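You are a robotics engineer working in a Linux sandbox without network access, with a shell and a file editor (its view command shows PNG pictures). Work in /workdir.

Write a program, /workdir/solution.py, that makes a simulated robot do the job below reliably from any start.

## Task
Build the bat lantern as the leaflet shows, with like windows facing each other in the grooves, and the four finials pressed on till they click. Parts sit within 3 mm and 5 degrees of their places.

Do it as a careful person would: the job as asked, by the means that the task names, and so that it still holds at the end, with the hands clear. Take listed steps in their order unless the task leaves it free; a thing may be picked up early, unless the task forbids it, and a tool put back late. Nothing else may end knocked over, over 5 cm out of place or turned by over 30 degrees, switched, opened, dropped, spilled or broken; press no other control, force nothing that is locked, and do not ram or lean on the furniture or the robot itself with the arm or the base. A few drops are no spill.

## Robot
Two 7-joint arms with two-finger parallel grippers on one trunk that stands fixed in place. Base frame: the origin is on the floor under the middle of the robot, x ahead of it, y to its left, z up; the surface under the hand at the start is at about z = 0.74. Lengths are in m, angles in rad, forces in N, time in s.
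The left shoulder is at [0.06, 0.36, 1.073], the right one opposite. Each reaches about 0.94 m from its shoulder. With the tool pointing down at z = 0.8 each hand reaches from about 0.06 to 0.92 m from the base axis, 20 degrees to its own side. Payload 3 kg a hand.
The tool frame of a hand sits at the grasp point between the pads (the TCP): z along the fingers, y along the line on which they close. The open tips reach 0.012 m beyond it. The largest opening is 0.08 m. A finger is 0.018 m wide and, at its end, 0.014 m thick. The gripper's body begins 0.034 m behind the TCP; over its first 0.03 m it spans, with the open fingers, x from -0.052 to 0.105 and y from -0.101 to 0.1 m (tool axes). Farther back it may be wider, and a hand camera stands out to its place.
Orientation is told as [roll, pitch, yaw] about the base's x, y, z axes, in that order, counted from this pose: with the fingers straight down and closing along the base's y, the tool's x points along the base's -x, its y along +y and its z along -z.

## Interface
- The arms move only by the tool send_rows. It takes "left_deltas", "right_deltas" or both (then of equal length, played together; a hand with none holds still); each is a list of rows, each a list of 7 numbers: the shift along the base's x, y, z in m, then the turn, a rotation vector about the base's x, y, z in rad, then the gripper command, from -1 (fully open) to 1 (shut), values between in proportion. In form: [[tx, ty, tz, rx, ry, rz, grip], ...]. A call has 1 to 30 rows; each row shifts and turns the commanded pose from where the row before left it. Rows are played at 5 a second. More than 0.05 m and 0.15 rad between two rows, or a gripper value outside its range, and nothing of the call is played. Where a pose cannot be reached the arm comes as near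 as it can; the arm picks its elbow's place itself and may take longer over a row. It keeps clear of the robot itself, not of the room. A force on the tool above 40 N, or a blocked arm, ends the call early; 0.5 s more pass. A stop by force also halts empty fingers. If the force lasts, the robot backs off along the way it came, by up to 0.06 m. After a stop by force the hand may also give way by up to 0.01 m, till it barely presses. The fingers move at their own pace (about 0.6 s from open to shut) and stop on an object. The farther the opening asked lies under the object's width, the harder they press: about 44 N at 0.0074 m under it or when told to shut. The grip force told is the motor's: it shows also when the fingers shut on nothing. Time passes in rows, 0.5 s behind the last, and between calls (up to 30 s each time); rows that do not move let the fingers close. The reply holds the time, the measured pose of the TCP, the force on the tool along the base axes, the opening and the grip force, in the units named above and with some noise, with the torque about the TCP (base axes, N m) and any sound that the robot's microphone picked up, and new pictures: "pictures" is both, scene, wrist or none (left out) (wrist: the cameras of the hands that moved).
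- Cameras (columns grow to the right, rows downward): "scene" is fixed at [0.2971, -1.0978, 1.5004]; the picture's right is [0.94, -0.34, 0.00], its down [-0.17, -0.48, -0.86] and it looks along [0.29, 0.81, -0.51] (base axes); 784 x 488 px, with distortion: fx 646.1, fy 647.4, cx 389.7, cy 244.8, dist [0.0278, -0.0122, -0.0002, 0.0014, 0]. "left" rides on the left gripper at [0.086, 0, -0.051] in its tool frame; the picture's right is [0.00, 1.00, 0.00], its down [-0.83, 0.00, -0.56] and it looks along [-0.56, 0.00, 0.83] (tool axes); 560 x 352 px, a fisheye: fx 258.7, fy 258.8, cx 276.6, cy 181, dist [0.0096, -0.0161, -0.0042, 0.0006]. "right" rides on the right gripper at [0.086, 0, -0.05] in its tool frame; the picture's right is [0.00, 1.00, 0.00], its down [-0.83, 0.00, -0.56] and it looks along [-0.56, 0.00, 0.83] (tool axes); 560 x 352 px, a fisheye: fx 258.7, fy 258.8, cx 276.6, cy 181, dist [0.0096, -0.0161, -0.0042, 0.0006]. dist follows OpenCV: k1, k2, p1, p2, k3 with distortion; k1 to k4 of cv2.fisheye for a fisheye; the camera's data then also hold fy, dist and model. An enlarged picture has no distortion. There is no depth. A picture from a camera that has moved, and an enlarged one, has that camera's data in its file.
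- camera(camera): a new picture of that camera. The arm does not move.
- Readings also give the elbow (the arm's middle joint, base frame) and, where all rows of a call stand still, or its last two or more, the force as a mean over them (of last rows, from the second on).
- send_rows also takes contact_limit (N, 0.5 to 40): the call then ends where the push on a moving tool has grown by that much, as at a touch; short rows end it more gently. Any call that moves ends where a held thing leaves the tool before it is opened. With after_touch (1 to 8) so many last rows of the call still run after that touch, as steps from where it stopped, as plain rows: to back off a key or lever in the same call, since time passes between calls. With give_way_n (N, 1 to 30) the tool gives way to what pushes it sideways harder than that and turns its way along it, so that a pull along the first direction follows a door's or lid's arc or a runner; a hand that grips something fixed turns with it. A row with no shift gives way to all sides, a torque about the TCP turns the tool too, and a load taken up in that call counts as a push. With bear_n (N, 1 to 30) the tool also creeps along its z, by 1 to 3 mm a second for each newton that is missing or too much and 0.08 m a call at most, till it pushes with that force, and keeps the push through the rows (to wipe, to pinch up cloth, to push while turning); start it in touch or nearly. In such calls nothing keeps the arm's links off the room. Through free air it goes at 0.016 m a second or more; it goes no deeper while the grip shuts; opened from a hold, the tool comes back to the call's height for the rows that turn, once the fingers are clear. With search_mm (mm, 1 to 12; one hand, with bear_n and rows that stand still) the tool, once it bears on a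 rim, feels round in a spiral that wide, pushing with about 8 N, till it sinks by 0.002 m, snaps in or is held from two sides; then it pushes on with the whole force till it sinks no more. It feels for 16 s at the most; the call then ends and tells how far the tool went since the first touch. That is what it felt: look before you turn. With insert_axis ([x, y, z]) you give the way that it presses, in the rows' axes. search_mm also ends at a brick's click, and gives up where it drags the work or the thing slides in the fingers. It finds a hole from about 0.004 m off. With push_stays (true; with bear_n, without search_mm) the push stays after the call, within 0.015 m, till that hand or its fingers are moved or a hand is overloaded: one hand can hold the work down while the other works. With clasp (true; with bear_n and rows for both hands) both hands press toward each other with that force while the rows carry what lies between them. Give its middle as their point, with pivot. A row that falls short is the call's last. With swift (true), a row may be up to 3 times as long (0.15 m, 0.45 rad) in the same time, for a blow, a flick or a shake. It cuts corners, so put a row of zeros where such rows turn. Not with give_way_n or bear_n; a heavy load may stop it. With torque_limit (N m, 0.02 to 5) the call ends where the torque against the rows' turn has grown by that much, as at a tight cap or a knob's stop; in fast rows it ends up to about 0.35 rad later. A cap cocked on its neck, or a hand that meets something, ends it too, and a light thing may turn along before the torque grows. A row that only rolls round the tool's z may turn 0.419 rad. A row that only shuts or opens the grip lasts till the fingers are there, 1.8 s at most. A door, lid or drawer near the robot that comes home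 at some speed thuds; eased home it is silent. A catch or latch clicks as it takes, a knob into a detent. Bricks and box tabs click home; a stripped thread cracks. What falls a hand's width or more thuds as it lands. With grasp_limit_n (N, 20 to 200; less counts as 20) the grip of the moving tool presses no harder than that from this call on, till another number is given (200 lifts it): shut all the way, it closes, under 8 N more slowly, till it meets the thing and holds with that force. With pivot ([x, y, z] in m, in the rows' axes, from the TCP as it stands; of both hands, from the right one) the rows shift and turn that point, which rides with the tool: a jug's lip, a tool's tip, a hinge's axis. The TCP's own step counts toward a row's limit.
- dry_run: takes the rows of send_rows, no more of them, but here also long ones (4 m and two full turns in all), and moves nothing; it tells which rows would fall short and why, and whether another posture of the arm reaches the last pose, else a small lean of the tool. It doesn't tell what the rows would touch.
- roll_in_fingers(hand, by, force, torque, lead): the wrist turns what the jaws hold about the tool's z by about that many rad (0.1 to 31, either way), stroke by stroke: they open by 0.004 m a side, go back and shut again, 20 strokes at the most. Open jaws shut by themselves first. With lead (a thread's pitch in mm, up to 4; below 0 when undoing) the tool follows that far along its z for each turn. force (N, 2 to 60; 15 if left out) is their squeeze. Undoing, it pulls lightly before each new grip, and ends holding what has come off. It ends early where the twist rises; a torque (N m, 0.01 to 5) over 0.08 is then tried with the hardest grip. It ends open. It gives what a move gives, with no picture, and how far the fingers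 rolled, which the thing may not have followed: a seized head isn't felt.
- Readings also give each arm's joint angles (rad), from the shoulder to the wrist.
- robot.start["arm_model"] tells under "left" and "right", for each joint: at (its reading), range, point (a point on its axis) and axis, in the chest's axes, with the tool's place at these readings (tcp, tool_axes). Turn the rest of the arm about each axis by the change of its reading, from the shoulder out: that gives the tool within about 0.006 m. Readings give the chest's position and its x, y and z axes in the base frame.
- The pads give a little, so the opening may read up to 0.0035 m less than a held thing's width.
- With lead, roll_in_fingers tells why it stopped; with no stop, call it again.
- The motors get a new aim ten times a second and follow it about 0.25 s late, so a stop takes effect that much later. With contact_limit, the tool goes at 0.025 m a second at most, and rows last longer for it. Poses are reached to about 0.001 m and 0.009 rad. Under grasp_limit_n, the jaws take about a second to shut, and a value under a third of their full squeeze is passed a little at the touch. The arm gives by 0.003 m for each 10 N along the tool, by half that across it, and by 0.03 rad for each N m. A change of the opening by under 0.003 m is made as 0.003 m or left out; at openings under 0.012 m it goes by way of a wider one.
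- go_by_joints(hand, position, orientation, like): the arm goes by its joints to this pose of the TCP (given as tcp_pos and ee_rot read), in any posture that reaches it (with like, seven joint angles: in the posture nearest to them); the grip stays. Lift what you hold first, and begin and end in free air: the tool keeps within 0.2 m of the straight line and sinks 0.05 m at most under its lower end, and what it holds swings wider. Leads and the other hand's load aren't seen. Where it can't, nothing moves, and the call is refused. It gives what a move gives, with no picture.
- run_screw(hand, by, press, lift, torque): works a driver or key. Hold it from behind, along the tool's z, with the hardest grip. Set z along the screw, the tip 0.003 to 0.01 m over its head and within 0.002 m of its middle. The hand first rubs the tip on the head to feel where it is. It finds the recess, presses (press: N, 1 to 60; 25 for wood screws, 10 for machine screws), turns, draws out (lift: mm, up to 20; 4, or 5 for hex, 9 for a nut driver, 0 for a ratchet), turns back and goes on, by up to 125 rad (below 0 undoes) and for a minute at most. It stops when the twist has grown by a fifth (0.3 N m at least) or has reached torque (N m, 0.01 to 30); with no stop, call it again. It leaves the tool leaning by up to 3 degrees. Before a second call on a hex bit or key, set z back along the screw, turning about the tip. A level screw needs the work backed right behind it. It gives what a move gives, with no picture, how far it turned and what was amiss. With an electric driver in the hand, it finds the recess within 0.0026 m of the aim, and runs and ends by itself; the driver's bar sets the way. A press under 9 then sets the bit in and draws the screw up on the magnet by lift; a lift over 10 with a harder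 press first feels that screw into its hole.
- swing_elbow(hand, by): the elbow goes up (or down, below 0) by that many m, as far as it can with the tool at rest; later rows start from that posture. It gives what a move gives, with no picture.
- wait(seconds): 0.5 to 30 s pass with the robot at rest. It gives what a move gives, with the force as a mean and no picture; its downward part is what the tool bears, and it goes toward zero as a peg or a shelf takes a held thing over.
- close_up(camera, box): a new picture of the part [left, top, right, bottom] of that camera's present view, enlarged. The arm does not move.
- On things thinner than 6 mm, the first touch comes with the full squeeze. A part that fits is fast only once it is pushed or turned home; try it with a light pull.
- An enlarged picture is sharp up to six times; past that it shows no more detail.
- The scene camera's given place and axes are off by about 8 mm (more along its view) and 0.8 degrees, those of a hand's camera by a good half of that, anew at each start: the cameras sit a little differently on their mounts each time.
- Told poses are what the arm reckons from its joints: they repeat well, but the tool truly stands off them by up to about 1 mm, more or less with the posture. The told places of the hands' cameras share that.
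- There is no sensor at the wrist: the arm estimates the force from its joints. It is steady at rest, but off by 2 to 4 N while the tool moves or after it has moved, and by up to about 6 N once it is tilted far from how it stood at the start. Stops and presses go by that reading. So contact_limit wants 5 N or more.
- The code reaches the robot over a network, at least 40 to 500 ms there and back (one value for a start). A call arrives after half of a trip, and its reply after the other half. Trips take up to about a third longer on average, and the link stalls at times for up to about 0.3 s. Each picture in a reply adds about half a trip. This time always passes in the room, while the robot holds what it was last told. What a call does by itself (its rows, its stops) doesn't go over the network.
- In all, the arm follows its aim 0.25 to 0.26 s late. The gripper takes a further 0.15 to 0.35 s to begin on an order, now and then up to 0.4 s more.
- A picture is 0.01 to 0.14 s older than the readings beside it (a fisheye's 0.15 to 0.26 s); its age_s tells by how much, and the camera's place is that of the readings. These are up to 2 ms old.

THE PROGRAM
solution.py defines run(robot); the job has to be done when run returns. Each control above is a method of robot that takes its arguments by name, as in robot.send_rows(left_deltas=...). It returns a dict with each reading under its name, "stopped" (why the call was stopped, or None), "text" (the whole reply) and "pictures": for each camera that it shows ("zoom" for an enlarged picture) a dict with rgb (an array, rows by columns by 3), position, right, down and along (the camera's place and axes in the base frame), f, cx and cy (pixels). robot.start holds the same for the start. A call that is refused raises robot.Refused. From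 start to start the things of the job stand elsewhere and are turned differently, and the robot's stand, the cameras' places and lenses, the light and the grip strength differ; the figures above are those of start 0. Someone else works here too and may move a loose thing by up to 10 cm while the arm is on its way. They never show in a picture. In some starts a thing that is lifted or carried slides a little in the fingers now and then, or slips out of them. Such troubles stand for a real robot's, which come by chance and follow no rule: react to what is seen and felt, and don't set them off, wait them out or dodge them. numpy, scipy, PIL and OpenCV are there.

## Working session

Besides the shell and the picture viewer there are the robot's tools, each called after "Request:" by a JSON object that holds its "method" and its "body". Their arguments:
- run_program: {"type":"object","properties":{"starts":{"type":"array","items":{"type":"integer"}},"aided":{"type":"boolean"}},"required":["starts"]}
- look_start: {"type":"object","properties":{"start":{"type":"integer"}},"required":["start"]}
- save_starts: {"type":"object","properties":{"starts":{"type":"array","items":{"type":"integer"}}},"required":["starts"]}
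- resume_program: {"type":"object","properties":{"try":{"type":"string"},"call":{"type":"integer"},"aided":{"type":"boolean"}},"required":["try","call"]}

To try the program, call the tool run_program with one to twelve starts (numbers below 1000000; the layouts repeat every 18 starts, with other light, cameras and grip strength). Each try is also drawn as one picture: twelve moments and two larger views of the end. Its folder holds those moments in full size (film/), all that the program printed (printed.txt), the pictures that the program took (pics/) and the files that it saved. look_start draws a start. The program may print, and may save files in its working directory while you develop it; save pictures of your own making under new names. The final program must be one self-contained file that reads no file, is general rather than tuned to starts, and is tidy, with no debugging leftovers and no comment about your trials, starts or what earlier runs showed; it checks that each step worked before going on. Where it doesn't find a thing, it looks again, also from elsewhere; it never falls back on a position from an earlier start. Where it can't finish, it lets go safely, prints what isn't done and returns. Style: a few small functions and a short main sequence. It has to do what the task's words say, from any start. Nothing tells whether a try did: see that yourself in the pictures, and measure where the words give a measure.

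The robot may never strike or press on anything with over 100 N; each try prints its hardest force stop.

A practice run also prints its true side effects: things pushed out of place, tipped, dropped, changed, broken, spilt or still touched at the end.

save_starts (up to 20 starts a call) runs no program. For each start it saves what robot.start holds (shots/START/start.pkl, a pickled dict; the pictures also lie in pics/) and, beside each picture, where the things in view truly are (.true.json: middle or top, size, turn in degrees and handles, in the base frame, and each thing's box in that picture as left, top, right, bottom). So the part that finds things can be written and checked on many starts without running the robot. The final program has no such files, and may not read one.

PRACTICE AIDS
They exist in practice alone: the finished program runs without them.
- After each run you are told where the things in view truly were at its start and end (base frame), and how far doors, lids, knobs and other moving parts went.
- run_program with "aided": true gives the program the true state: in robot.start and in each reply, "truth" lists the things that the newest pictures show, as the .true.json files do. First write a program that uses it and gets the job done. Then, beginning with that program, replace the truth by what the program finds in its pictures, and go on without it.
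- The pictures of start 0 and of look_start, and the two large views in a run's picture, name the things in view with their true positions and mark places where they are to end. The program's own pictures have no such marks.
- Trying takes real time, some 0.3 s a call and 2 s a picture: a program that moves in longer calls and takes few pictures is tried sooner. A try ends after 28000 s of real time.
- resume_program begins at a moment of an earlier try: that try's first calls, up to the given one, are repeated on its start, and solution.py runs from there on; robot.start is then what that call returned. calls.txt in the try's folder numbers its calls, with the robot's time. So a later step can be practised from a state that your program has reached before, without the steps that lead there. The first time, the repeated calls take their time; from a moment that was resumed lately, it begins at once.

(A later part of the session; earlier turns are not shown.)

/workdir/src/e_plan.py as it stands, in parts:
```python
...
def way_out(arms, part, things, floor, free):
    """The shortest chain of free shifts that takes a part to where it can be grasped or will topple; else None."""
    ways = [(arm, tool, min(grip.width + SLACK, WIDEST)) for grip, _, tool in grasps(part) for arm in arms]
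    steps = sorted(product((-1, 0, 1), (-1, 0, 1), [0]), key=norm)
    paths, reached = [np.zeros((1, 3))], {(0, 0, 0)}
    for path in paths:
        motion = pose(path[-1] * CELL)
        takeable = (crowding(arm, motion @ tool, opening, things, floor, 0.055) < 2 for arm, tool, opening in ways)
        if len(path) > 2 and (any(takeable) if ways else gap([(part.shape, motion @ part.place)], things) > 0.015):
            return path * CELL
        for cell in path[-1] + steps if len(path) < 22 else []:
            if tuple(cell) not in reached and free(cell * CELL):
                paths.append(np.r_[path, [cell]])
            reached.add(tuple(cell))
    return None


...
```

```bash
cd /workdir && sed -i 's/things) > 0.015):/things) > 0.02):/' src/e_plan.py && cat dev/logx.py && cat dev/sl.sh dev/sl2.sh dev/fa.sh && (time python3 dev/p1.py 0 3 5 16 2>&1 | cut -c1-400) && dev/mk.sh dev/logx.py dev/drop.py /tmp/cfg.py
```

```text
# ======== development logging
import builtins, traceback, time, os, re, pickle
_LOG = open('log.txt', 'w'); _S = dict(n=0, truth=[], clock=0, depth=0, quiet=0)
def L(*a): builtins.print('%6.1f' % _S['clock'], *a, file=_LOG); _LOG.flush()
def print(*a): L('PRINT', *a); builtins.print(*a)
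_N = {id(v): k for k, v in list(globals().items()) if isinstance(v, Shape)}
def _r(v, d=1): return np.round(np.asarray(v, float), d).tolist()
def _show(T): return '%s rpy%s' % (_r(T[:3, 3] / MM), _r(Rotation.from_matrix(T[:3, :3]).as_euler('xyz', degrees=True)))
def _d(a, b): s = step_between(a, b); return '%s %s' % (_r(s[:3] / MM, 2), _r(s[3:] / DEG, 2))
def _overlay(view, shape, place, others, text):
    im = np.ascontiguousarray(np.asarray(view.lens['rgb'])[:, :, ::-1]).copy()
    px, ac, _, _ = outline(view, shape, place, others, np.eye(4))
    if len(px):
        off, s = edge_offsets(view, px, ac, 2)
        for p, o, ss in zip(px, off, s):
            cv2.circle(im, tuple(np.round(p * 16).astype(int).tolist()), 8, (0, 255, 0) if abs(o) < 1.2 and ss > 0.5 else (255, 0, 255), -1, cv2.LINE_AA, 4)
    cv2.putText(im, '%d %s' % (_S['n'], text), (4, 16), 0, 0.55, (0, 255, 255), 2)
    return cv2.resize(im, (im.shape[1] * 560 // im.shape[0], 560))
_TN = dict(BASE='lantern base', CANDLE='pillar candle', POST='grooved post', BAT='bat window', STAR='star window', FRAME='top frame', FINIAL='finial', ROOF='lantern roof')
def _truth(shape, place):
    c = moved(place, shape.middle); ts = [t for t in _S['truth'] if t['name'] == _TN.get(_N.get(id(shape), 'BASE'))]
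    if not ts: return ''
    t = min(ts, key=lambda t: norm(t['centre'] - c)); return 'TRUTH d%s yaw %s tilt %s' % (_r((c - t['centre']) / MM), t['yaw'], t['tilt'])
_fit = fit
def _dump(name, thing):
    with open(name, 'ab') as f: pickle.dump(thing, f)
def _names(things): return [(_N[id(s)], p) for s, p in things]
def _view(v): return dict(key=(_r(v.lens['position'], 4), round(v.lens['cx'], 1), round(v.lens['cy'], 1)), camera=v.camera, screens=_names(v.screens))
def _shares(shape, place, views, others):
    out = []
    for view in views:
        px, ac, _, _ = outline(view, shape, place, others, np.eye(4))
        if len(px) > 10:
            off, s = edge_offsets(view, px, ac, 2); out.append('%.2f/%d' % ((s * (abs(off) < 1.2)).mean(), len(px)))
        else: out.append('-')
    return ' '.join(out)
def _report(tag, shape, guess, place, share, views, others):
    _S['n'] += 1
    cv2.imwrite('f%03d.jpg' % _S['n'], np.hstack([_overlay(v, shape, place, others, '%s %.2f' % (_N.get(id(shape)), share)) for v in views]), [1, 85])
    L('   %s#%d' % (tag, _S['n']), _N.get(id(shape), 'LANTERN'), 'sh %.2f (%s)' % (share, _shares(shape, place, views, others)), 'moved', _d(guess, place), 'at', _show(place), _truth(shape, place))
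def fit(shape, guess, views, spread, others=(), frame=None):
    place, share = _fit(shape, guess, views, spread, others, frame)
    if not _S['quiet']: _report('fit', shape, guess, place, share, views, others)
    return place, share
def _quiet(f, *a):
    _S['quiet'] += 1
    try: return f(*a)
    finally: _S['quiet'] -= 1
_nof = fit_near_or_far
def fit_near_or_far(shape, guess, views, near, far, others, frame=None):
    place, share = _quiet(_nof, shape, guess, views, near, far, others, frame)
    if not _S['quiet']:
        _report('nof', shape, guess, place, share, views, others)
        if id(shape) in _N: _dump('fits.pkl', dict(n=_S['n'], who=traceback.extract_stack()[-3].name, shape=_N[id(shape)], guess=guess, views=[_view(v) for v in views], near=near, far=far, others=_names(others), frame=frame, place=place, share=share, truth=_S['truth']))
    return place, share
_best_guess = best_guess
def best_guess(shape, guesses, views, things):
    place, share = _quiet(_best_guess, shape, guesses, views, things)
    _report('rest%d' % len(guesses), shape, place, place, share, views, things)
    _dump('fits.pkl', dict(n=_S['n'], who='rest', shape=_N[id(shape)], views=[_view(v) for v in views], guesses=guesses, others=_names(things), place=place, share=share, truth=_S['truth']))
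    return place, share
class _Robot:
    def __init__(self, robot): self._r = robot; self.start = robot.start; self.Refused = robot.Refused; _S['truth'] = robot.start.get('truth', [])
    def __getattr__(self, name):
        def call(**kw):
            reply = getattr(self._r, name)(**kw)
            _S['calls'] = _S.get('calls', 0) + 1
            _S['clock'] = reply.get('clock', _S['clock']); _S['truth'] = reply.get('truth') or _S['truth']
            extra = [l for l in reply['text'].split('\n') if re.search('sound|hear|click|thud|since|slid|slip', l) and 'truth' not in l]
            if extra: L('      TEXT', [e[:200] for e in extra])
            return reply
        return call
_play = Arm.play
def _logged_play(self, waypoints, stride=0.04, rests=1, **options):
    reply = _play(self, waypoints, stride, rests, **options)
    if options and (options != {'contact_limit': 10} or len(waypoints) != 2) or reply['stopped'] or (waypoints and norm(step_between(waypoints[-1], self.tool)[:3]) > 0.002):
        L('      play', self.side[0], options, 'err', _d(waypoints[-1], self.tool) if waypoints else '', 'z %.1f' % (self.tool[2, 3] / MM), 'F', reply[self.side + '_wrist_force'], 'w', self.opening, re.sub(r' \(\w+ hand\): the force on the tool', '', reply['stopped'] or '')[:60].replace('changed by as much as was asked; the comm', 'touch'))
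    return reply
Arm.play = _logged_play
def _wrap(cls, name, before=None, after=None):
    inner = getattr(cls, name)
    def outer(self, *a, **k):
        if before: L(name, before(self, *a, **k))
        out = inner(self, *a, **k)
        if after: L('  ->', name, after(self, out, *a, **k))
        return out
    setattr(cls, name, outer)
def _plan(part, pl):
    if pl is None: return 'NONE ' + part.kind.name
    tool = grasp(part.place @ pl.turn, part.shape, pl.grip); put = pl.goal @ inv(part.place @ pl.turn) @ tool
    f = lambda t: '%d/%d' % (np.arctan2(-t[1, 0], -t[0, 0]) / DEG, np.copysign(tilt(t), t[2, 0]))
    return f"{part.kind.name} w{pl.grip.width/MM:.0f} {pl.arm.side} {f(tool)}>{f(put)} {'seat' if pl.seats else 'aside'} cost {pl.cost:.1f} goal {_r(pl.goal[:3,3]/MM,0)}"
def _wrapf(name, before=None, after=None):
    inner = globals()[name]
    def outer(*a, **k):
        if before: L(name, before(*a, **k))
        out = inner(*a, **k)
        if after and (text := after(out, *a, **k)): L('  ->', name, text)
        return out
    globals()[name] = outer
def _state(s, p, due):
    arms = [{k: (v if k != 'lens' else {**v, 'rgb': np.asarray(v['rgb']).shape}) for k, v in vars(a).items() if k not in ('robot', 'part')} for a in s.arms]
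    parts = [dict(place=q.place, last_seen=q.last_seen, seated=q.seated, snapped=q.snapped, grasps=q.grasps, tries=q.tries - (q is p)) for q in s.parts]
    _dump('states.pkl', dict(call=_S.get('calls', 0), arms=arms, parts=parts, board=s.board, working=[s.arms.index(a) for a in s.working], name=p.kind.name))
    return '=========== %s #%d try %d call %d' % (p.kind.name, s.parts.index(p), p.tries, _S.get('calls', 0))
_wrapf('advance', _state, lambda o, b, p, due: 'SEATED' if p.seated else 'off %.1f' % (apart(p.shape, p.place, b.seat_of(p)) / MM) if p.place is not None and b.over_base(p.middle()) else '')
_wrapf('plan_for', None, lambda o, b, p, *a: _plan(p, o) if traceback.extract_stack()[-4].name != 'shut_in_later' and traceback.extract_stack()[-3].name != 'shut_in_later' else '')
_wrapf('best_sweep', None, lambda o, *a: o and '%s %s pull %s' % (o[0].side, _show(o[1]), _r(o[2] / MM)))
_wrapf('pick', None, lambda o, b, p, pl: 'w %.4f' % pl.arm.opening)
_wrapf('aim', None, lambda o, b, arm, *a: 'goal ' + _show(o) + ' hold ' + _show(arm.hold))
_wrapf('push_in', None, lambda o, arm, goal: '%s off %s' % (o, _d(goal, arm.tool @ arm.hold)))
_wrapf('slide_in', None, lambda o, arm, goal, *a: '%s off %s' % (o, _d(goal, arm.tool @ arm.hold)))
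_wrap(Bench, 'search', lambda s, ps, *a: [p.kind.name for p in ps])
_wrap(Arm, 'calibrate', None, lambda s, o, *a: 'mount ' + _show(s.mount) + ' base ' + _show(o) + _truth(BASE, o))
_run = run
def run(robot):
    t0 = time.time()
    try: _run(_Robot(robot))
    except Exception: L(traceback.format_exc()); builtins.print(traceback.format_exc()[-700:])
    L('END real %.0f s cpu %.0f' % (time.time() - t0, time.process_time()))
#!/bin/bash
# sl.sh run : short log
grep -E "advance|PRINT|DROPPED|TEXT|plan_for|best_sweep|SKIPPED|END|Error" /workdir/runs/$1/log.txt | sed 's/=========== //; s/  -> //' | cut -c1-${2:-150}
#!/bin/bash
# compact log from the first drop on
grep -E "advance ==|PRINT|DROPPED|plan_for|best_sweep|Error|SEATED" /workdir/runs/$1/log.txt | grep -v "NONE" | sed -E 's/ *advance =========== /|/; s/^ *[0-9.]+//; s/ *-> //; s/plan_for //; s/advance //; s/ try / t/; s/ call / c/; s/window/w/g; s/ rpy\[[^]]*\]//; s/\.[0-9]+([],])/\1/g; s/PRINT/!/' | tr '\n' ' ' | sed 's/|/\n/g' | awk '/DROPPED|slipped/{f=1} f' | cut -c1-${2:-170}
#!/bin/bash
# fa.sh run call : the fit picture just before a call's advance
n=$(awk -v c="call $2\$" '$0 ~ c {print last; exit} /(nof|rest[0-9]*)#/ && !/LANTERN/ {match($0,/#[0-9]+/); last=substr($0,RSTART+1,RLENGTH-1)}' /workdir/runs/$1/log.txt); printf "/workdir/runs/$1/f%03d.jpg " $n
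0 48.6 fin:l153/15>-90/14*(26.2) c p p p p b b s s t fin:l-83/45>-90/-30*(13.6) f fin:l0/45>-90/-29*(13.1) f fin:l-40/0>59/0*(25.3) fin:l180/-30>0/44*(13.2) f fin:r74/-30>90/44*(13.3) f r
3 52.3 can:l-74/-30>-59/-30(6.2) p p p p batE:r0/-30>0/-30(8.5) batE:r0/-30>0/-30(8.5) s staE:r0/-14>90/-14(6.4) t fin:l-92/0>-60/0*(25.4) fin:l180/-30>-90/44*(13.5) fin:l30/-14>-30/-14(6.8) fin:l-92/0>-105/0*(24.9) fin:l0/45>-90/-29*(13.0) f fin:l-83/45>-90/-30*(15.4) f fin:l-67/0>0/0*(22.2) fin:l180/-30>-90/44*(13.5) f r
5 43.6 c p p p p b b s s t fin:l41/-30>0/44*(16.0) f fin:l151/-30>0/44*(13.7) f fin:l31/-30>0/44*(13.4) f fin:l-97/45>-90/-30*(13.3) f r
16 40.9 fin:r-23/-15>15/-15*(28.1) fin:r-71/45>90/-30*(13.8) can:r-1/45>90/-30*(13.0) c p p p p b b s s t fin:l0/45>-90/-29*(13.3) f f fin:r4/-30>0/44*(13.8) f fin:r-9/0>59/0*(24.6) fin:r0/45>90/-29*(13.2) f r
1509 solution.py
real	3m5.934s
user	3m5.938s
sys	0m0.091s
```

Request:
{"method": "run_program", "body": {"starts": [38,41,44,45,48,49,50,51,52,53,54,55], "aided": true}}

```text
start 38: the program ran to its end; ended at 14807 s after 3787 calls; force stops 0; side effects: none; picture: runs/019_start38/film.png
truly, at the start (base frame, m): lantern base middle [0.657, -0.065, 0.754], turned -97.0 degrees; pillar candle middle [0.563, 0.003, 0.775], turned 70.0 degrees; grooved post middle [0.678, 0.169, 0.804], turned -97.0 degrees; bat window middle [0.676, -0.219, 0.791], turned -97.0 degrees; grooved post middle [0.669, 0.1, 0.804], turned -97.0 degrees; bat window middle [0.746, -0.228, 0.791], turned -97.0 degrees; grooved post middle [0.752, 0.159, 0.804], turned -97.0 degrees; star window middle [0.662, -0.328, 0.791], turned -97.0 degrees; grooved post middle [0.743, 0.09, 0.804], turned -97.0 degrees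; star window middle [0.732, -0.337, 0.791], turned -97.0 degrees; top frame middle [0.578, -0.206, 0.758], turned -97.0 degrees; lantern roof middle [0.71, -0.44, 0.771], turned 115.0 degrees; finial middle [0.704, 0.056, 0.753], turned 22.0 degrees; finial middle [0.663, 0.018, 0.753], turned -44.0 degrees; finial middle [0.776, 0.022, 0.753], turned 34.0 degrees; finial middle [0.754, -0.156, 0.753], turned 41.0 degrees
truly, at the end (base frame, m): lantern base middle [0.671, -0.067, 0.754], turned -96.0 degrees; pillar candle middle [0.67, -0.067, 0.785], turned 55.0 degrees; grooved post middle [0.627, -0.102, 0.811], turned -95.0 degrees; bat window middle [0.692, -0.241, 0.79], turned -84.0 degrees; grooved post middle [0.706, -0.111, 0.811], turned -6.0 degrees; bat window middle [0.631, -0.062, 0.807], turned -96.0 degrees; grooved post middle [0.635, -0.023, 0.811], turned -96.0 degrees; star window middle [0.686, -0.33, 0.791], turned -96.0 degrees; grooved post middle [0.715, -0.032, 0.811], turned 174.0 degrees; star window middle [0.756, -0.338, 0.791], turned -96.0 degrees; top frame middle [0.595, -0.209, 0.758], turned -96.0 degrees; lantern roof middle [0.732, -0.442, 0.771], turned 114.0 degrees; finial middle [0.718, 0.055, 0.753], turned 26.0 degrees; finial middle [0.68, 0.012, 0.753], turned -40.0 degrees; finial middle [0.79, 0.023, 0.753], turned 40.0 degrees; finial middle [0.773, -0.154, 0.753], turned 48.0 degrees
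the post slipped out of the fingers
the bat window was let fall
not found: bat window
not found: bat window
not found: bat window
not found: bat window
not found: bat window
not found: bat window
not found: bat window
not found: bat window
not found: bat window
not found: bat window
not found: bat window
not found: bat window
not found: bat window
not found: bat window
not found: bat window
not found: bat window
not found: bat window
not found: bat window
not found: bat window
not found: bat window
not found: bat window
not found: bat window
not found: bat window
not found: bat window
not found: bat window
not found: bat window
not found: bat window
not found: bat window
Not done: bat window, star window, star window, top frame, finial, finial, finial, finial, roof

start 41: the program ran to its end; ended at 1144 s after 677 calls; force stops 0; side effects: none; picture: runs/019_start41/film.png
truly, at the start (base frame, m): lantern base middle [0.696, 0.019, 0.754], turned -90.0 degrees; pillar candle middle [0.603, 0.396, 0.772], turned 5.0 degrees; grooved post middle [0.686, 0.254, 0.804], turned -90.0 degrees; bat window middle [0.736, -0.131, 0.791], turned -90.0 degrees; grooved post middle [0.686, 0.184, 0.804], turned -90.0 degrees; bat window middle [0.807, -0.131, 0.791], turned -90.0 degrees; grooved post middle [0.761, 0.254, 0.804], turned -90.0 degrees; star window middle [0.736, -0.241, 0.791], turned -90.0 degrees; grooved post middle [0.761, 0.184, 0.804], turned -90.0 degrees; star window middle [0.807, -0.241, 0.791], turned -90.0 degrees; top frame middle [0.637, -0.132, 0.758], turned -90.0 degrees; lantern roof middle [0.64, -0.333, 0.771], turned -54.0 degrees; finial middle [0.797, 0.171, 0.753], turned -49.0 degrees; finial middle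 [0.603, 0.27, 0.753], turned 61.0 degrees; finial middle [0.792, 0.26, 0.753], turned -59.0 degrees; finial middle [0.669, 0.358, 0.753], turned -7.0 degrees
truly, at the end (base frame, m): lantern base middle [0.697, 0.019, 0.754], turned -89.0 degrees; pillar candle middle [0.697, 0.019, 0.785], turned 69.0 degrees; grooved post middle [0.657, -0.021, 0.811], turned -88.0 degrees; bat window middle [0.737, 0.019, 0.807], turned 91.0 degrees; grooved post middle [0.737, -0.021, 0.811], turned -89.0 degrees; bat window middle [0.656, 0.019, 0.807], turned -90.0 degrees; grooved post middle [0.656, 0.059, 0.811], turned -90.0 degrees; star window middle [0.696, 0.059, 0.807], turned -179.0 degrees; grooved post middle [0.736, 0.059, 0.811], turned -178.0 degrees; star window middle [0.698, -0.021, 0.807], turned -180.0 degrees; top frame middle [0.637, -0.132, 0.758], turned -90.0 degrees; lantern roof middle [0.64, -0.333, 0.771], turned -54.0 degrees; finial middle [0.797, 0.171, 0.753], turned -49.0 degrees; finial middle [0.603, 0.27, 0.753], turned 61.0 degrees; finial middle [0.792, 0.26, 0.753], turned -59.0 degrees; finial middle [0.669, 0.358, 0.753], turned -7.0 degrees
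the bat window was let fall
the bat window was let fall
the fingers met something beside the bat window
the fingers met something beside the bat window
the fingers met something beside the bat window
the fingers met something beside the bat window
the fingers met something beside the bat window
the fingers met something beside the bat window
the fingers met something beside the bat window
the bat window slipped out of the fingers
the fingers met something beside the bat window
the fingers met something beside the bat window
the fingers met something beside the bat window
the fingers met something beside the bat window
the fingers met something beside the bat window
Not done: top frame, finial, finial, finial, finial, roof

start 44: the program ran to its end; ended at 660 s after 318 calls; force stops 0; side effects: none; picture: runs/019_start44/film.png
truly, at the start (base frame, m): lantern base middle [0.634, 0.028, 0.754], turned -88.0 degrees; pillar candle middle [0.731, 0.085, 0.775], turned 73.0 degrees; grooved post middle [0.615, 0.262, 0.804], turned -88.0 degrees; bat window middle [0.679, -0.121, 0.791], turned -88.0 degrees; grooved post middle [0.618, 0.192, 0.804], turned -88.0 degrees; bat window middle [0.749, -0.118, 0.791], turned -88.0 degrees; grooved post middle [0.69, 0.265, 0.804], turned -88.0 degrees; star window middle [0.683, -0.23, 0.791], turned -88.0 degrees; grooved post middle [0.693, 0.195, 0.804], turned -88.0 degrees; star window middle [0.753, -0.228, 0.791], turned -88.0 degrees; top frame middle [0.58, -0.124, 0.758], turned -88.0 degrees; lantern roof middle [0.529, -0.263, 0.771], turned 163.0 degrees; finial middle [0.772, 0.277, 0.753], turned -28.0 degrees; finial middle [0.648, 0.149, 0.753], turned -3.0 degrees;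 finial middle [0.531, -0.049, 0.753], turned -26.0 degrees; finial middle [0.537, 0.307, 0.753], turned 51.0 degrees
truly, at the end (base frame, m): lantern base middle [0.632, 0.024, 0.754], turned -88.0 degrees; pillar candle middle [0.632, 0.024, 0.785], turned 65.0 degrees; grooved post middle [0.593, -0.018, 0.811], turned -88.0 degrees; bat window middle [0.672, 0.026, 0.807], turned -87.0 degrees; grooved post middle [0.674, -0.014, 0.811], turned -87.0 degrees; bat window middle [0.591, 0.022, 0.807], turned -87.0 degrees; grooved post middle [0.59, 0.062, 0.811], turned -90.0 degrees; star window middle [0.631, 0.064, 0.807], turned -177.0 degrees; grooved post middle [0.67, 0.066, 0.811], turned -178.0 degrees; star window middle [0.633, -0.016, 0.807], turned -177.0 degrees; top frame middle [0.58, -0.124, 0.758], turned -88.0 degrees; lantern roof middle [0.529, -0.263, 0.771], turned 163.0 degrees; finial middle [0.773, 0.276, 0.753], turned -31.0 degrees; finial middle [0.65, 0.149, 0.753], turned -6.0 degrees; finial middle [0.533, -0.05, 0.753], turned -29.0 degrees; finial middle [0.538, 0.309, 0.753], turned 47.0 degrees
the bat window was let fall
the star window was let fall
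Not done: top frame, finial, finial, finial, finial, roof

start 45: the program ran to its end; ended at 1490 s after 525 calls; force stops 16, the hardest at 55 N; side effects: lantern kit roof on the floor; picture: runs/019_start45/film.png
truly, at the start (base frame, m): lantern base middle [0.589, -0.114, 0.754], turned -97.0 degrees; pillar candle middle [0.704, 0.199, 0.775], turned 176.0 degrees; grooved post middle [0.606, 0.121, 0.804], turned -97.0 degrees; bat window middle [0.611, -0.267, 0.791], turned -97.0 degrees; grooved post middle [0.598, 0.051, 0.804], turned -97.0 degrees; bat window middle [0.681, -0.275, 0.791], turned -97.0 degrees; grooved post middle [0.681, 0.112, 0.804], turned -97.0 degrees; star window middle [0.598, -0.376, 0.791], turned -97.0 degrees; grooved post middle [0.673, 0.043, 0.804], turned -97.0 degrees; star window middle [0.668, -0.385, 0.791], turned -97.0 degrees; top frame middle [0.513, -0.256, 0.758], turned -97.0 degrees; lantern roof middle [0.401, -0.354, 0.769], turned 79.0 degrees; finial middle [0.517, -0.008, 0.753], turned -72.0 degrees; finial middle [0.762, 0.098, 0.753], turned -23.0 degrees; finial middle [0.667, -0.167, 0.753], turned -56.0 degrees; finial middle [0.645, 0.237, 0.753], turned 13.0 degrees
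truly, at the end (base frame, m): lantern base middle [0.476, -0.144, 0.754], turned -107.0 degrees; pillar candle middle [0.477, -0.143, 0.785], turned -176.0 degrees; grooved post middle [0.426, -0.17, 0.811], turned -107.0 degrees; bat window middle [0.514, -0.156, 0.807], turned 73.0 degrees; grooved post middle [0.503, -0.194, 0.811], turned -107.0 degrees; bat window middle [0.506, -0.339, 0.756], turned 162.0 degrees; grooved post middle [0.45, -0.094, 0.811], turned -107.0 degrees; star window middle [0.436, -0.404, 0.791], turned -107.0 degrees; grooved post middle [0.526, -0.117, 0.811], turned -18.0 degrees; star window middle [0.505, -0.426, 0.791], turned -107.0 degrees; top frame middle [0.373, -0.27, 0.758], turned -107.0 degrees; lantern roof middle [0.411, -0.257, 0.018], turned 109.0 degrees; finial middle [0.425, -0.028, 0.753], turned -78.0 degrees; finial middle [0.687, 0.032, 0.753], turned -30.0 degrees; finial middle [0.543, -0.212, 0.753], turned -62.0 degrees; finial middle [0.6, 0.191, 0.753], turned 6.0 degrees
eadings are from after the stop); the commanded pose is now the measured one
the right arm did not arrive: stopped in row 6 (right hand): the force on the tool passed its limit at 40 N (the readings are from after the stop); the commanded pose is now the measured one
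the right arm did not arrive: stopped in row 6 (right hand): the force on the tool passed its limit at 40 N (the readings are from after the stop); the commanded pose is now the measured one
the right arm did not arrive: stopped in row 7 (right hand): the force on the tool passed its limit at 42 N (the readings are from after the stop); the commanded pose is now the measured one
the right arm did not arrive: stopped in row 7 (right hand): the force on the tool passed its limit at 40 N (the readings are from after the stop); the commanded pose is now the measured one
the right arm did not arrive: stopped in row 7 (right hand): the force on the tool passed its limit at 40 N (the readings are from after the stop); the commanded pose is now the measured one
the right arm did not arrive: None
the right arm did not arrive: stopped in row 6 (right hand): the force on the tool passed its limit at 40 N (the readings are from after the stop); the commanded pose is now the measured one
the right arm did not arrive: stopped in row 6 (right hand): the force on the tool passed its limit at 40 N (the readings are from after the stop); the commanded pose is now the measured one
the right arm did not arrive: stopped in row 6 (right hand): the force on the tool passed its limit at 40 N (the readings are from after the stop); the commanded pose is now the measured one
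the right arm did not arrive: stopped in row 6 (right hand): the force on the tool passed its limit at 40 N (the readings are from after the stop); the commanded pose is now the measured one
the right arm did not arrive: stopped in row 7 (right hand): the force on the tool passed its limit at 40 N (the readings are from after the stop); the commanded pose is now the measured one
the right arm did not arrive: stopped in row 7 (right hand): the force on the tool passed its limit at 40 N (the readings are from after the stop); the commanded pose is now the measured one
the right arm did not arrive: stopped in row 7 (right hand): the force on the tool passed its limit at 40 N (the readings are from after the stop); the commanded pose is now the measured one
Not done: bat window, star window, star window, top frame, finial, finial, finial, finial, roof

start 48: the program ran to its end; ended at 563 s after 333 calls; force stops 0; side effects: none; picture: runs/019_start48/film.png
truly, at the start (base frame, m): lantern base middle [0.671, -0.012, 0.754], turned -90.0 degrees; pillar candle middle [0.57, 0.145, 0.775], turned -144.0 degrees; grooved post middle [0.659, 0.223, 0.804], turned -90.0 degrees; bat window middle [0.71, -0.162, 0.791], turned -90.0 degrees; grooved post middle [0.66, 0.153, 0.804], turned -90.0 degrees; bat window middle [0.781, -0.162, 0.791], turned -90.0 degrees; grooved post middle [0.734, 0.223, 0.804], turned -90.0 degrees; star window middle [0.711, -0.272, 0.791], turned -90.0 degrees; grooved post middle [0.735, 0.153, 0.804], turned -90.0 degrees; star window middle [0.781, -0.272, 0.791], turned -90.0 degrees; top frame middle [0.611, -0.163, 0.758], turned -90.0 degrees; lantern roof middle [0.617, -0.377, 0.771], turned -139.0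 degrees; finial middle [0.77, 0.031, 0.753], turned -56.0 degrees; finial middle [0.64, 0.277, 0.753], turned -42.0 degrees; finial middle [0.801, 0.092, 0.753], turned -41.0 degrees; finial middle [0.731, 0.071, 0.753], turned -53.0 degrees
truly, at the end (base frame, m): lantern base middle [0.671, -0.012, 0.754], turned -89.0 degrees; pillar candle middle [0.672, -0.012, 0.785], turned -154.0 degrees; grooved post middle [0.632, -0.052, 0.811], turned -89.0 degrees; bat window middle [0.711, -0.011, 0.807], turned -89.0 degrees; grooved post middle [0.711, -0.051, 0.811], turned -90.0 degrees; bat window middle [0.631, -0.012, 0.807], turned -89.0 degrees; grooved post middle [0.63, 0.028, 0.811], turned -89.0 degrees; star window middle [0.671, 0.028, 0.807], turned -180.0 degrees; grooved post middle [0.71, 0.028, 0.811], turned 179.0 degrees; star window middle [0.671, -0.052, 0.807], turned -180.0 degrees; top frame middle [0.611, -0.163, 0.758], turned -90.0 degrees; lantern roof middle [0.617, -0.377, 0.771], turned -139.0 degrees; finial middle [0.771, 0.029, 0.753], turned -52.0 degrees; finial middle [0.641, 0.276, 0.753], turned -45.0 degrees; finial middle [0.802, 0.091, 0.753], turned -44.0 degrees; finial middle [0.732, 0.069, 0.753], turned -50.0 degrees
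the bat window was let fall
the star window was let fall
Not done: top frame, finial, finial, finial, finial, roof

start 49: the program ran to its end; ended at 752 s after 389 calls; force stops 0; side effects: none; picture: runs/019_start49/film.png
truly, at the start (base frame, m): lantern base middle [0.708, -0.058, 0.754], turned -90.0 degrees; pillar candle middle [0.822, -0.047, 0.775], turned 131.0 degrees; grooved post middle [0.697, 0.177, 0.804], turned -90.0 degrees; bat window middle [0.748, -0.208, 0.791], turned -90.0 degrees; grooved post middle [0.698, 0.107, 0.804], turned -90.0 degrees; bat window middle [0.819, -0.207, 0.791], turned -90.0 degrees; grooved post middle [0.772, 0.177, 0.804], turned -90.0 degrees; star window middle [0.749, -0.318, 0.791], turned -90.0 degrees; grooved post middle [0.773, 0.107, 0.804], turned -90.0 degrees; star window middle [0.819, -0.317, 0.791], turned -90.0 degrees; top frame middle [0.649, -0.208, 0.758], turned -90.0 degrees; lantern roof middle [0.702, -0.33, 0.771], turned 92.0 degrees; finial middle [0.6, 0.224, 0.753], turned 52.0 degrees; finial middle [0.809, 0.013, 0.753], turned 29.0 degrees; finial middle [0.727, 0.282, 0.753], turned 51.0 degrees; finial middle [0.823, 0.217, 0.753], turned -37.0 degrees
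truly, at the end (base frame, m): lantern base middle [0.709, -0.057, 0.754], turned -90.0 degrees; pillar candle middle [0.709, -0.057, 0.785], turned 141.0 degrees; grooved post middle [0.669, -0.097, 0.811], turned -90.0 degrees; bat window middle [0.749, -0.057, 0.807], turned -90.0 degrees; grooved post middle [0.749, -0.097, 0.811], turned -89.0 degrees; bat window middle [0.669, -0.057, 0.807], turned -90.0 degrees; grooved post middle [0.669, -0.017, 0.811], turned -90.0 degrees; star window middle [0.708, -0.017, 0.807], turned -180.0 degrees; grooved post middle [0.749, -0.017, 0.811], turned -180.0 degrees; star window middle [0.709, -0.097, 0.807], turned 180.0 degrees; top frame middle [0.649, -0.208, 0.758], turned -90.0 degrees; lantern roof middle [0.702, -0.33, 0.771], turned 92.0 degrees; finial middle [0.601, 0.225, 0.753], turned 57.0 degrees; finial middle [0.811, 0.014, 0.753], turned 27.0 degrees; finial middle [0.728, 0.284, 0.753], turned 56.0 degrees; finial middle [0.824, 0.215, 0.753], turned -39.0 degrees
the star window was let fall
the star window was let fall
Not done: top frame, finial, finial, finial, finial, roof

start 50: the program ran to its end; ended at 1123 s after 485 calls; force stops 0; side effects: none; picture: runs/019_start50/film.png
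truly, at the start (base frame, m): lantern base middle [0.645, -0.008, 0.754], turned -90.0 degrees; pillar candle middle [0.522, 0.317, 0.775], turned 59.0 degrees; grooved post middle [0.635, 0.227, 0.804], turned -90.0 degrees; bat window middle [0.683, -0.158, 0.791], turned -90.0 degrees; grooved post middle [0.635, 0.157, 0.804], turned -90.0 degrees; bat window middle [0.754, -0.158, 0.791], turned -90.0 degrees; grooved post middle [0.71, 0.227, 0.804], turned -90.0 degrees; star window middle [0.683, -0.268, 0.791], turned -90.0 degrees; grooved post middle [0.71, 0.157, 0.804], turned -90.0 degrees; star window middle [0.754, -0.268, 0.791], turned -90.0 degrees; top frame middle [0.584, -0.158, 0.758], turned -90.0 degrees; lantern roof middle [0.54, -0.285, 0.771], turned -125.0 degrees; finial middle [0.736, 0.191, 0.753], turned 60.0 degrees; finial middle [0.709, 0.088, 0.753], turned 1.0 degrees; finial middle [0.711, 0.322, 0.753], turned -23.0 degrees; finial middle [0.64, 0.098, 0.753], turned -38.0 degrees
truly, at the end (base frame, m): lantern base middle [0.645, -0.009, 0.754], turned -90.0 degrees; pillar candle middle [0.645, -0.009, 0.785], turned 71.0 degrees; grooved post middle [0.605, -0.049, 0.811], turned -90.0 degrees; bat window middle [0.684, -0.009, 0.807], turned -90.0 degrees; grooved post middle [0.685, -0.049, 0.811], turned -89.0 degrees; bat window middle [0.605, -0.01, 0.807], turned -90.0 degrees; grooved post middle [0.605, 0.031, 0.811], turned -90.0 degrees; star window middle [0.645, 0.031, 0.807], turned -180.0 degrees; grooved post middle [0.685, 0.031, 0.811], turned 180.0 degrees; star window middle [0.644, -0.049, 0.807], turned -179.0 degrees; top frame middle [0.584, -0.158, 0.758], turned -90.0 degrees; lantern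 roof middle [0.54, -0.285, 0.771], turned -125.0 degrees; finial middle [0.737, 0.193, 0.753], turned 68.0 degrees; finial middle [0.711, 0.088, 0.753], turned -2.0 degrees; finial middle [0.713, 0.321, 0.753], turned -26.0 degrees; finial middle [0.642, 0.097, 0.753], turned -41.0 degrees
the star window was let fall
Not done: top frame, finial, finial, finial, finial, roof

start 51: the program ran to its end; ended at 637 s after 319 calls; force stops 0; side effects: none; picture: runs/019_start51/film.png
truly, at the start (base frame, m): lantern base middle [0.712, -0.013, 0.754], turned -89.0 degrees; pillar candle middle [0.743, 0.274, 0.775], turned -67.0 degrees; grooved post middle [0.699, 0.222, 0.804], turned -89.0 degrees; bat window middle [0.753, -0.162, 0.791], turned -89.0 degrees; grooved post middle [0.7, 0.152, 0.804], turned -89.0 degrees; bat window middle [0.824, -0.161, 0.791], turned -89.0 degrees; grooved post middle [0.774, 0.223, 0.804], turned -89.0 degrees; star window middle [0.755, -0.272, 0.791], turned -89.0 degrees; grooved post middle [0.775, 0.153, 0.804], turned -89.0 degrees; star window middle [0.825, -0.271, 0.791], turned -89.0 degrees; top frame middle [0.654, -0.164, 0.758], turned -89.0 degrees; lantern roof middle [0.589, -0.335, 0.771], turned -104.0 degrees; finial middle [0.831, 0.175, 0.753], turned 57.0 degrees; finial middle [0.577, 0.318, 0.753], turned 8.0 degrees; finial middle [0.623, 0.255, 0.753], turned -18.0 degrees; finial middle [0.628, 0.299, 0.753], turned 43.0 degrees
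truly, at the end (base frame, m): lantern base middle [0.713, -0.012, 0.754], turned -89.0 degrees; pillar candle middle [0.713, -0.013, 0.785], turned 6.0 degrees; grooved post middle [0.673, -0.053, 0.811], turned -89.0 degrees; bat window middle [0.752, -0.012, 0.807], turned -88.0 degrees; grooved post middle [0.753, -0.051, 0.811], turned -89.0 degrees; bat window middle [0.672, -0.013, 0.807], turned -89.0 degrees; grooved post middle [0.672, 0.027, 0.811], turned -89.0 degrees; star window middle [0.712, 0.027, 0.807], turned -179.0 degrees; grooved post middle [0.752, 0.028, 0.811], turned -179.0 degrees; star window middle [0.713, -0.052, 0.807], turned 1.0 degrees; top frame middle [0.654, -0.164, 0.758], turned -89.0 degrees; lantern roof middle [0.589, -0.335, 0.771], turned -104.0 degrees; finial middle [0.832, 0.176, 0.753], turned 62.0 degrees; finial middle [0.579, 0.318, 0.753], turned 6.0 degrees; finial middle [0.625, 0.254, 0.753], turned -20.0 degrees; finial middle [0.629, 0.301, 0.753], turned 46.0 degrees
the bat window was let fall
the star window was let fall
Not done: top frame, finial, finial, finial, finial, roof

start 52: the program ran to its end; ended at 1010 s after 557 calls; force stops 0; side effects: none; picture: runs/019_start52/film.png
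truly, at the start (base frame, m): lantern base middle [0.66, -0.13, 0.754], turned -90.0 degrees; pillar candle middle [0.477, -0.064, 0.755], turned 89.0 degrees; grooved post middle [0.65, 0.105, 0.804], turned -90.0 degrees; bat window middle [0.699, -0.28, 0.791], turned -90.0 degrees; grooved post middle [0.65, 0.035, 0.804], turned -90.0 degrees; bat window middle [0.769, -0.28, 0.791], turned -90.0 degrees; grooved post middle [0.725, 0.105, 0.804], turned -90.0 degrees; star window middle [0.699, -0.39, 0.791], turned -90.0 degrees; grooved post middle [0.725, 0.035, 0.804], turned -90.0 degrees; star window middle [0.769, -0.39, 0.791], turned -90.0 degrees; top frame middle [0.6, -0.28, 0.758], turned -90.0 degrees; lantern roof middle [0.627, -0.447, 0.771], turned -127.0 degrees; finial middle [0.805, -0.045, 0.753], turned 52.0 degrees; finial middle [0.727, -0.037, 0.753], turned 19.0 degrees; finial middle [0.665, 0.222, 0.753], turned -85.0 degrees; finial middle [0.538, -0.173, 0.753], turned 21.0 degrees
truly, at the end (base frame, m): lantern base middle [0.661, -0.13, 0.754], turned -90.0 degrees; pillar candle middle [0.661, -0.13, 0.785], turned -141.0 degrees; grooved post middle [0.621, -0.17, 0.811], turned -90.0 degrees; bat window middle [0.497, -0.177, 0.752], turned -175.0 degrees; grooved post middle [0.7, -0.17, 0.811], turned -91.0 degrees; bat window middle [0.638, -0.027, 0.747], turned 102.0 degrees; grooved post middle [0.621, -0.09, 0.811], turned -90.0 degrees; star window middle [0.699, -0.39, 0.791], turned -90.0 degrees; grooved post middle [0.701, -0.09, 0.811], turned 0.0 degrees; star window middle [0.77, -0.39, 0.791], turned -90.0 degrees; top frame middle [0.471, -0.13, 0.746], turned 180.0 degrees; lantern roof middle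 [0.627, -0.447, 0.771], turned -127.0 degrees; finial middle [0.806, -0.043, 0.753], turned 61.0 degrees; finial middle [0.729, -0.037, 0.753], turned 23.0 degrees; finial middle [0.665, 0.22, 0.753], turned -75.0 degrees; finial middle [0.54, -0.173, 0.753], turned 25.0 degrees
the bat window was let fall
the bat window has moved
the bat window was let fall
the bat window is not where it was seen
the left arm did not arrive: None
the left arm did not arrive: None
the left arm did not arrive: None
the left arm did not arrive: None
the left arm did not arrive: None
the left arm did not arrive: None
the left arm did not arrive: None
the left arm did not arrive: None
the left arm did not arrive: None
the left arm did not arrive: None
the left arm did not arrive: None
the left arm did not arrive: None
the left arm did not arrive: None
the left arm did not arrive: None
the left arm did not arrive: None
the left arm did not arrive: None
the left arm did not arrive: None
the left arm did not arrive: None
the left arm did not arrive: None
the left arm did not arrive: None
the left arm did not arrive: None
the left arm did not arrive: None
the left arm did not arrive: None
the left arm did not arrive: None
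the left arm did not arrive: None
the left arm did not arrive: None
the left arm did not arrive: None
the left arm did not arrive: None
the left arm did not arrive: None
the left arm did not arrive: None
the left arm did not arrive: None
the left arm did not arrive: None
the left arm did not arrive: None
the left arm did not arrive: None
the left arm did not arrive: None
the left arm did not arrive: None
the left arm did not arrive: None
the left arm did not arrive: None
the left arm did not arrive: None
the left arm did not arrive: None
the left arm did not arrive: None
the left arm did not arrive: None
the left arm did not arrive: None
the left arm did not arrive: None
the left arm did not arrive: None
the left arm did not arrive: None
the left arm did not arrive: None
the left arm did not arrive: None
the left arm did not arrive: None
the left arm did not arrive: None
the left arm did not arrive: None
the left arm did not arrive: None
the left arm did not arrive: None
the left arm did not arrive: None
the left arm did not arrive: None
Not done: bat window, bat window, star window, star window, top frame, finial, finial, finial, finial, roof

start 53: the program ran to its end; ended at 930 s after 515 calls; force stops 0; side effects: none; picture: runs/019_start53/film.png
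truly, at the start (base frame, m): lantern base middle [0.66, -0.011, 0.754], turned -92.0 degrees; pillar candle middle [0.782, -0.086, 0.775], turned -68.0 degrees; grooved post middle [0.656, 0.224, 0.804], turned -92.0 degrees; bat window middle [0.695, -0.162, 0.791], turned -92.0 degrees; grooved post middle [0.655, 0.154, 0.804], turned -92.0 degrees; bat window middle [0.765, -0.164, 0.791], turned -92.0 degrees; grooved post middle [0.731, 0.222, 0.804], turned -92.0 degrees; star window middle [0.692, -0.272, 0.791], turned -92.0 degrees; grooved post middle [0.73, 0.152, 0.804], turned -92.0 degrees; star window middle [0.762, -0.274, 0.791], turned -92.0 degrees; top frame middle [0.596, -0.16, 0.758], turned -92.0 degrees; lantern roof middle [0.523, -0.342, 0.771], turned 142.0 degrees; finial middle [0.686, 0.144, 0.753], turned -15.0 degrees; finial middle [0.515, 0.204, 0.747], turned 97.0 degrees; finial middle [0.791, 0.047, 0.753], turned -84.0 degrees; finial middle [0.567, 0.036, 0.753], turned 45.0 degrees
truly, at the end (base frame, m): lantern base middle [0.663, -0.016, 0.754], turned -92.0 degrees; pillar candle middle [0.663, -0.017, 0.785], turned 103.0 degrees; grooved post middle [0.622, -0.055, 0.811], turned -92.0 degrees; bat window middle [0.685, -0.006, 0.79], turned -134.0 degrees; grooved post middle [0.702, -0.06, 0.811], turned -92.0 degrees; bat window middle [0.624, -0.015, 0.807], turned -92.0 degrees; grooved post middle [0.625, 0.025, 0.811], turned -90.0 degrees; star window middle [0.693, -0.272, 0.791], turned -92.0 degrees; grooved post middle [0.705, 0.023, 0.811], turned 178.0 degrees; star window middle [0.763, -0.274, 0.791], turned -92.0 degrees; top frame middle [0.596, -0.16, 0.758], turned -92.0 degrees; lantern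 roof middle [0.523, -0.342, 0.771], turned 142.0 degrees; finial middle [0.688, 0.143, 0.753], turned -13.0 degrees; finial middle [0.515, 0.204, 0.747], turned 97.0 degrees; finial middle [0.792, 0.045, 0.753], turned -77.0 degrees; finial middle [0.569, 0.037, 0.753], turned 49.0 degrees
the bat window was let fall
there is no way to get at the bat window
there is no way to get at the bat window
there is no way to get at the bat window
there is no way to get at the bat window
there is no way to get at the bat window
there is no way to get at the bat window
there is no way to get at the bat window
there is no way to get at the bat window
there is no way to get at the bat window
there is no way to get at the bat window
there is no way to get at the bat window
there is no way to get at the bat window
there is no way to get at the bat window
there is no way to get at the bat window
there is no way to get at the bat window
there is no way to get at the bat window
there is no way to get at the bat window
Not done: bat window, star window, star window, top frame, finial, finial, finial, finial, roof

start 54: the program ran to its end; ended at 619 s after 311 calls; force stops 0; side effects: none; picture: runs/019_start54/film.png
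truly, at the start (base frame, m): lantern base middle [0.66, -0.03, 0.754], turned -90.0 degrees; pillar candle middle [0.524, 0.041, 0.775], turned -53.0 degrees; grooved post middle [0.65, 0.205, 0.804], turned -90.0 degrees; bat window middle [0.7, -0.18, 0.791], turned -90.0 degrees; grooved post middle [0.65, 0.135, 0.804], turned -90.0 degrees; bat window middle [0.77, -0.18, 0.791], turned -90.0 degrees; grooved post middle [0.725, 0.205, 0.804], turned -90.0 degrees; star window middle [0.7, -0.29, 0.791], turned -90.0 degrees; grooved post middle [0.725, 0.135, 0.804], turned -90.0 degrees; star window middle [0.77, -0.29, 0.791], turned -90.0 degrees; top frame middle [0.6, -0.18, 0.758], turned -90.0 degrees; lantern roof middle [0.735, -0.401, 0.77], turned -38.0 degrees; finial middle [0.736, 0.24, 0.753], turned 7.0 degrees; finial middle [0.78, 0.047, 0.753], turned -26.0 degrees; finial middle [0.758, 0.131, 0.753], turned -10.0 degrees; finial middle [0.614, 0.181, 0.753], turned -15.0 degrees
truly, at the end (base frame, m): lantern base middle [0.661, -0.03, 0.754], turned -90.0 degrees; pillar candle middle [0.661, -0.03, 0.785], turned -45.0 degrees; grooved post middle [0.621, -0.07, 0.811], turned -90.0 degrees; bat window middle [0.701, -0.03, 0.807], turned -89.0 degrees; grooved post middle [0.701, -0.07, 0.811], turned -90.0 degrees; bat window middle [0.621, -0.029, 0.807], turned -89.0 degrees; grooved post middle [0.62, 0.01, 0.811], turned -90.0 degrees; star window middle [0.661, 0.011, 0.807], turned 0.0 degrees; grooved post middle [0.701, 0.011, 0.811], turned -180.0 degrees; star window middle [0.661, -0.07, 0.807], turned -180.0 degrees; top frame middle [0.467, 0.049, 0.746], turned -120.0 degrees; lantern roof middle [0.735, -0.402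, 0.77], turned -38.0 degrees; finial middle [0.736, 0.24, 0.753], turned 7.0 degrees; finial middle [0.78, 0.047, 0.753], turned -26.0 degrees; finial middle [0.614, 0.181, 0.753], turned -15.0 degrees
the star window was let fall
Not done: top frame, finial, finial, finial, finial, roof

start 55: the program ran to its end; ended at 627 s after 333 calls; force stops 0; side effects: none; picture: runs/019_start55/film.png
truly, at the start (base frame, m): lantern base middle [0.66, -0.08, 0.754], turned -90.0 degrees; pillar candle middle [0.683, 0.043, 0.775], turned 108.0 degrees; grooved post middle [0.65, 0.155, 0.804], turned -90.0 degrees; bat window middle [0.699, -0.23, 0.791], turned -90.0 degrees; grooved post middle [0.65, 0.085, 0.804], turned -90.0 degrees; bat window middle [0.769, -0.23, 0.791], turned -90.0 degrees; grooved post middle [0.725, 0.155, 0.804], turned -90.0 degrees; star window middle [0.699, -0.34, 0.791], turned -90.0 degrees; grooved post middle [0.725, 0.085, 0.804], turned -90.0 degrees; star window middle [0.769, -0.34, 0.791], turned -90.0 degrees; top frame middle [0.6, -0.23, 0.758], turned -90.0 degrees; lantern roof middle [0.526, -0.382, 0.771], turned -5.0 degrees; finial middle [0.705, 0.24, 0.753], turned 38.0 degrees; finial middle [0.648, 0.221, 0.753], turned -49.0 degrees; finial middle [0.505, -0.094, 0.747], turned 125.0 degrees; finial middle [0.776, -0.121, 0.753], turned -59.0 degrees
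truly, at the end (base frame, m): lantern base middle [0.661, -0.08, 0.754], turned -90.0 degrees; pillar candle middle [0.661, -0.08, 0.785], turned 29.0 degrees; grooved post middle [0.62, -0.119, 0.811], turned -89.0 degrees; bat window middle [0.7, -0.079, 0.807], turned -90.0 degrees; grooved post middle [0.7, -0.12, 0.811], turned -91.0 degrees; bat window middle [0.62, -0.079, 0.807], turned -91.0 degrees; grooved post middle [0.621, -0.039, 0.811], turned -90.0 degrees; star window middle [0.661, -0.039, 0.807], turned -180.0 degrees; grooved post middle [0.701, -0.04, 0.811], turned 180.0 degrees; star window middle [0.66, -0.119, 0.807], turned 0.0 degrees; top frame middle [0.6, -0.23, 0.758], turned -90.0 degrees; lantern roof middle [0.526, -0.382, 0.771], turned -5.0 degrees; finial middle [0.707, 0.242, 0.753], turned 34.0 degrees; finial middle [0.649, 0.219, 0.753], turned -53.0 degrees; finial middle [0.505, -0.094, 0.747], turned 125.0 degrees; finial middle [0.777, -0.123, 0.753], turned -55.0 degrees
the star window was let fall
Not done: top frame, finial, finial, finial, finial, roof
```

```bash
cd /workdir; for s in 45 52; do echo "=== $s"; dev/sl2.sh 019_start$s 260 | head -24; done
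```

```text
=== 45
bat w #6 t1 c152 bat w w3 right 83/0>83/0 seat cost 1.8 goal [629, -118, 763]  DROPPED bat w [612, -271, 806] frac 0.14  ! the bat w was let fall 
bat w #6 t2 c167 
bat w #6 t3 c182 
bat w #7 t1 c182 bat w w3 right 83/0>83/0 seat cost 1.8 goal [549, -109, 763]  DROPPED bat w [645, -231, 886] frac 0.53  ! the bat w was let fall 
bat w #7 t2 c195 
bat w #7 t3 c210 
bat w #6 t8 c210 bat w w69 right -7/33>180/29 aside cost 36.6 goal [378, 106, 742] best_sweep right [620, -236, 773] pull [-39, -22, 0] 
bat w #6 t9 c216 
bat w #6 t10 c231 bat w w69 left 172/26>0/29 aside cost 35.1 goal [378, 106, 742] 
bat w #6 t11 c253 bat w w69 left 0/44>-6/-45 seat cost 12.4 goal [629, -118, 763] SEATED 
bat w #7 t8 c275 best_sweep right [649, -319, 778] pull [23, 86, 0] 
bat w #7 t9 c282 
bat w #7 t10 c297 best_sweep right [650, -318, 777] pull [23, 86, 0] 
bat w #7 t11 c303 
bat w #7 t12 c318 best_sweep right [650, -316, 777] pull [23, 86, 0] 
bat w #7 t13 c324 
bat w #7 t14 c339 best_sweep right [706, -306, 789] pull [-52, 30, 0] 
bat w #7 t15 c345 
bat w #7 t16 c360 best_sweep right [704, -279, 774] pull [-60, 0, 0] 
bat w #7 t17 c366 
bat w #7 t18 c379 best_sweep right [657, -275, 773] pull [-129, -75, 0] 
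bat w #7 t19 c386 
bat w #7 t20 c414 best_sweep right [482, -328, 773] pull [37, -65, 0] 
bat w #7 t21 c420 
=== 52
bat w #6 t1 c176 bat w w3 right 90/0>89/0 seat cost 2.2 goal [701, -130, 763]  DROPPED bat w [703, -283, 872] frac 0.38  ! the bat w was let fall 
bat w #6 t2 c191 
bat w #6 t3 c211 bat w w69 right 0/-3>0/29 seat cost 7.7 goal [701, -130, 763]  ! the bat w has moved 
bat w #6 t4 c217 
bat w #7 t1 c217 bat w w3 right 90/0>89/0 seat cost 2.2 goal [621, -130, 763]  DROPPED bat w [624, -133, 885] frac 0.96  ! the bat w was let fall 
bat w #7 t2 c231 
bat w #7 t3 c244 
bat w #6 t8 c244 best_sweep right [669, -275, 835] pull [-45, 0, 0] 
bat w #6 t9 c250 
bat w #6 t10 c265 best_sweep right [715, -332, 773] pull [-42, 42, 0] 
bat w #6 t11 c271 
bat w #6 t12 c284 bat w w69 left -173/30>0/29 aside cost 28.4 goal [425, 110, 741] top frame w23 right 90/0>0/0 aside cost 13.6 goal [470, -130, 743] 
bat w #6 t13 c302 bat w w69 left -173/45>0/-45 seat cost 12.6 goal [701, -130, 763]  ! the bat w is not where it was seen 
bat w #6 t14 c309  ! the left arm did not arrive: None 
bat w #7 t8 c314 best_sweep left [707, -12, 756] pull [-45, 0, 0]  ! the left arm did not arrive: None 
bat w #7 t9 c318 best_sweep left [707, -12, 756] pull [-45, 0, 0]  ! the left arm did not arrive: None 
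bat w #7 t10 c322 best_sweep left [707, -12, 756] pull [-45, 0, 0]  ! the left arm did not arrive: None 
bat w #7 t11 c326 best_sweep left [707, -12, 756] pull [-45, 0, 0]  ! the left arm did not arrive: None 
bat w #7 t12 c330 best_sweep left [707, -12, 756] pull [-45, 0, 0]  ! the left arm did not arrive: None 
bat w #7 t13 c334 best_sweep left [707, -12, 756] pull [-45, 0, 0]  ! the left arm did not arrive: None 
bat w #7 t14 c338 best_sweep left [707, -12, 756] pull [-45, 0, 0]  ! the left arm did not arrive: None 
bat w #6 t15 c342  ! the left arm did not arrive: None 
bat w #6 t16 c347  ! the left arm did not arrive: None 
bat w #6 t17 c352  ! the left arm did not arrive: None 
```

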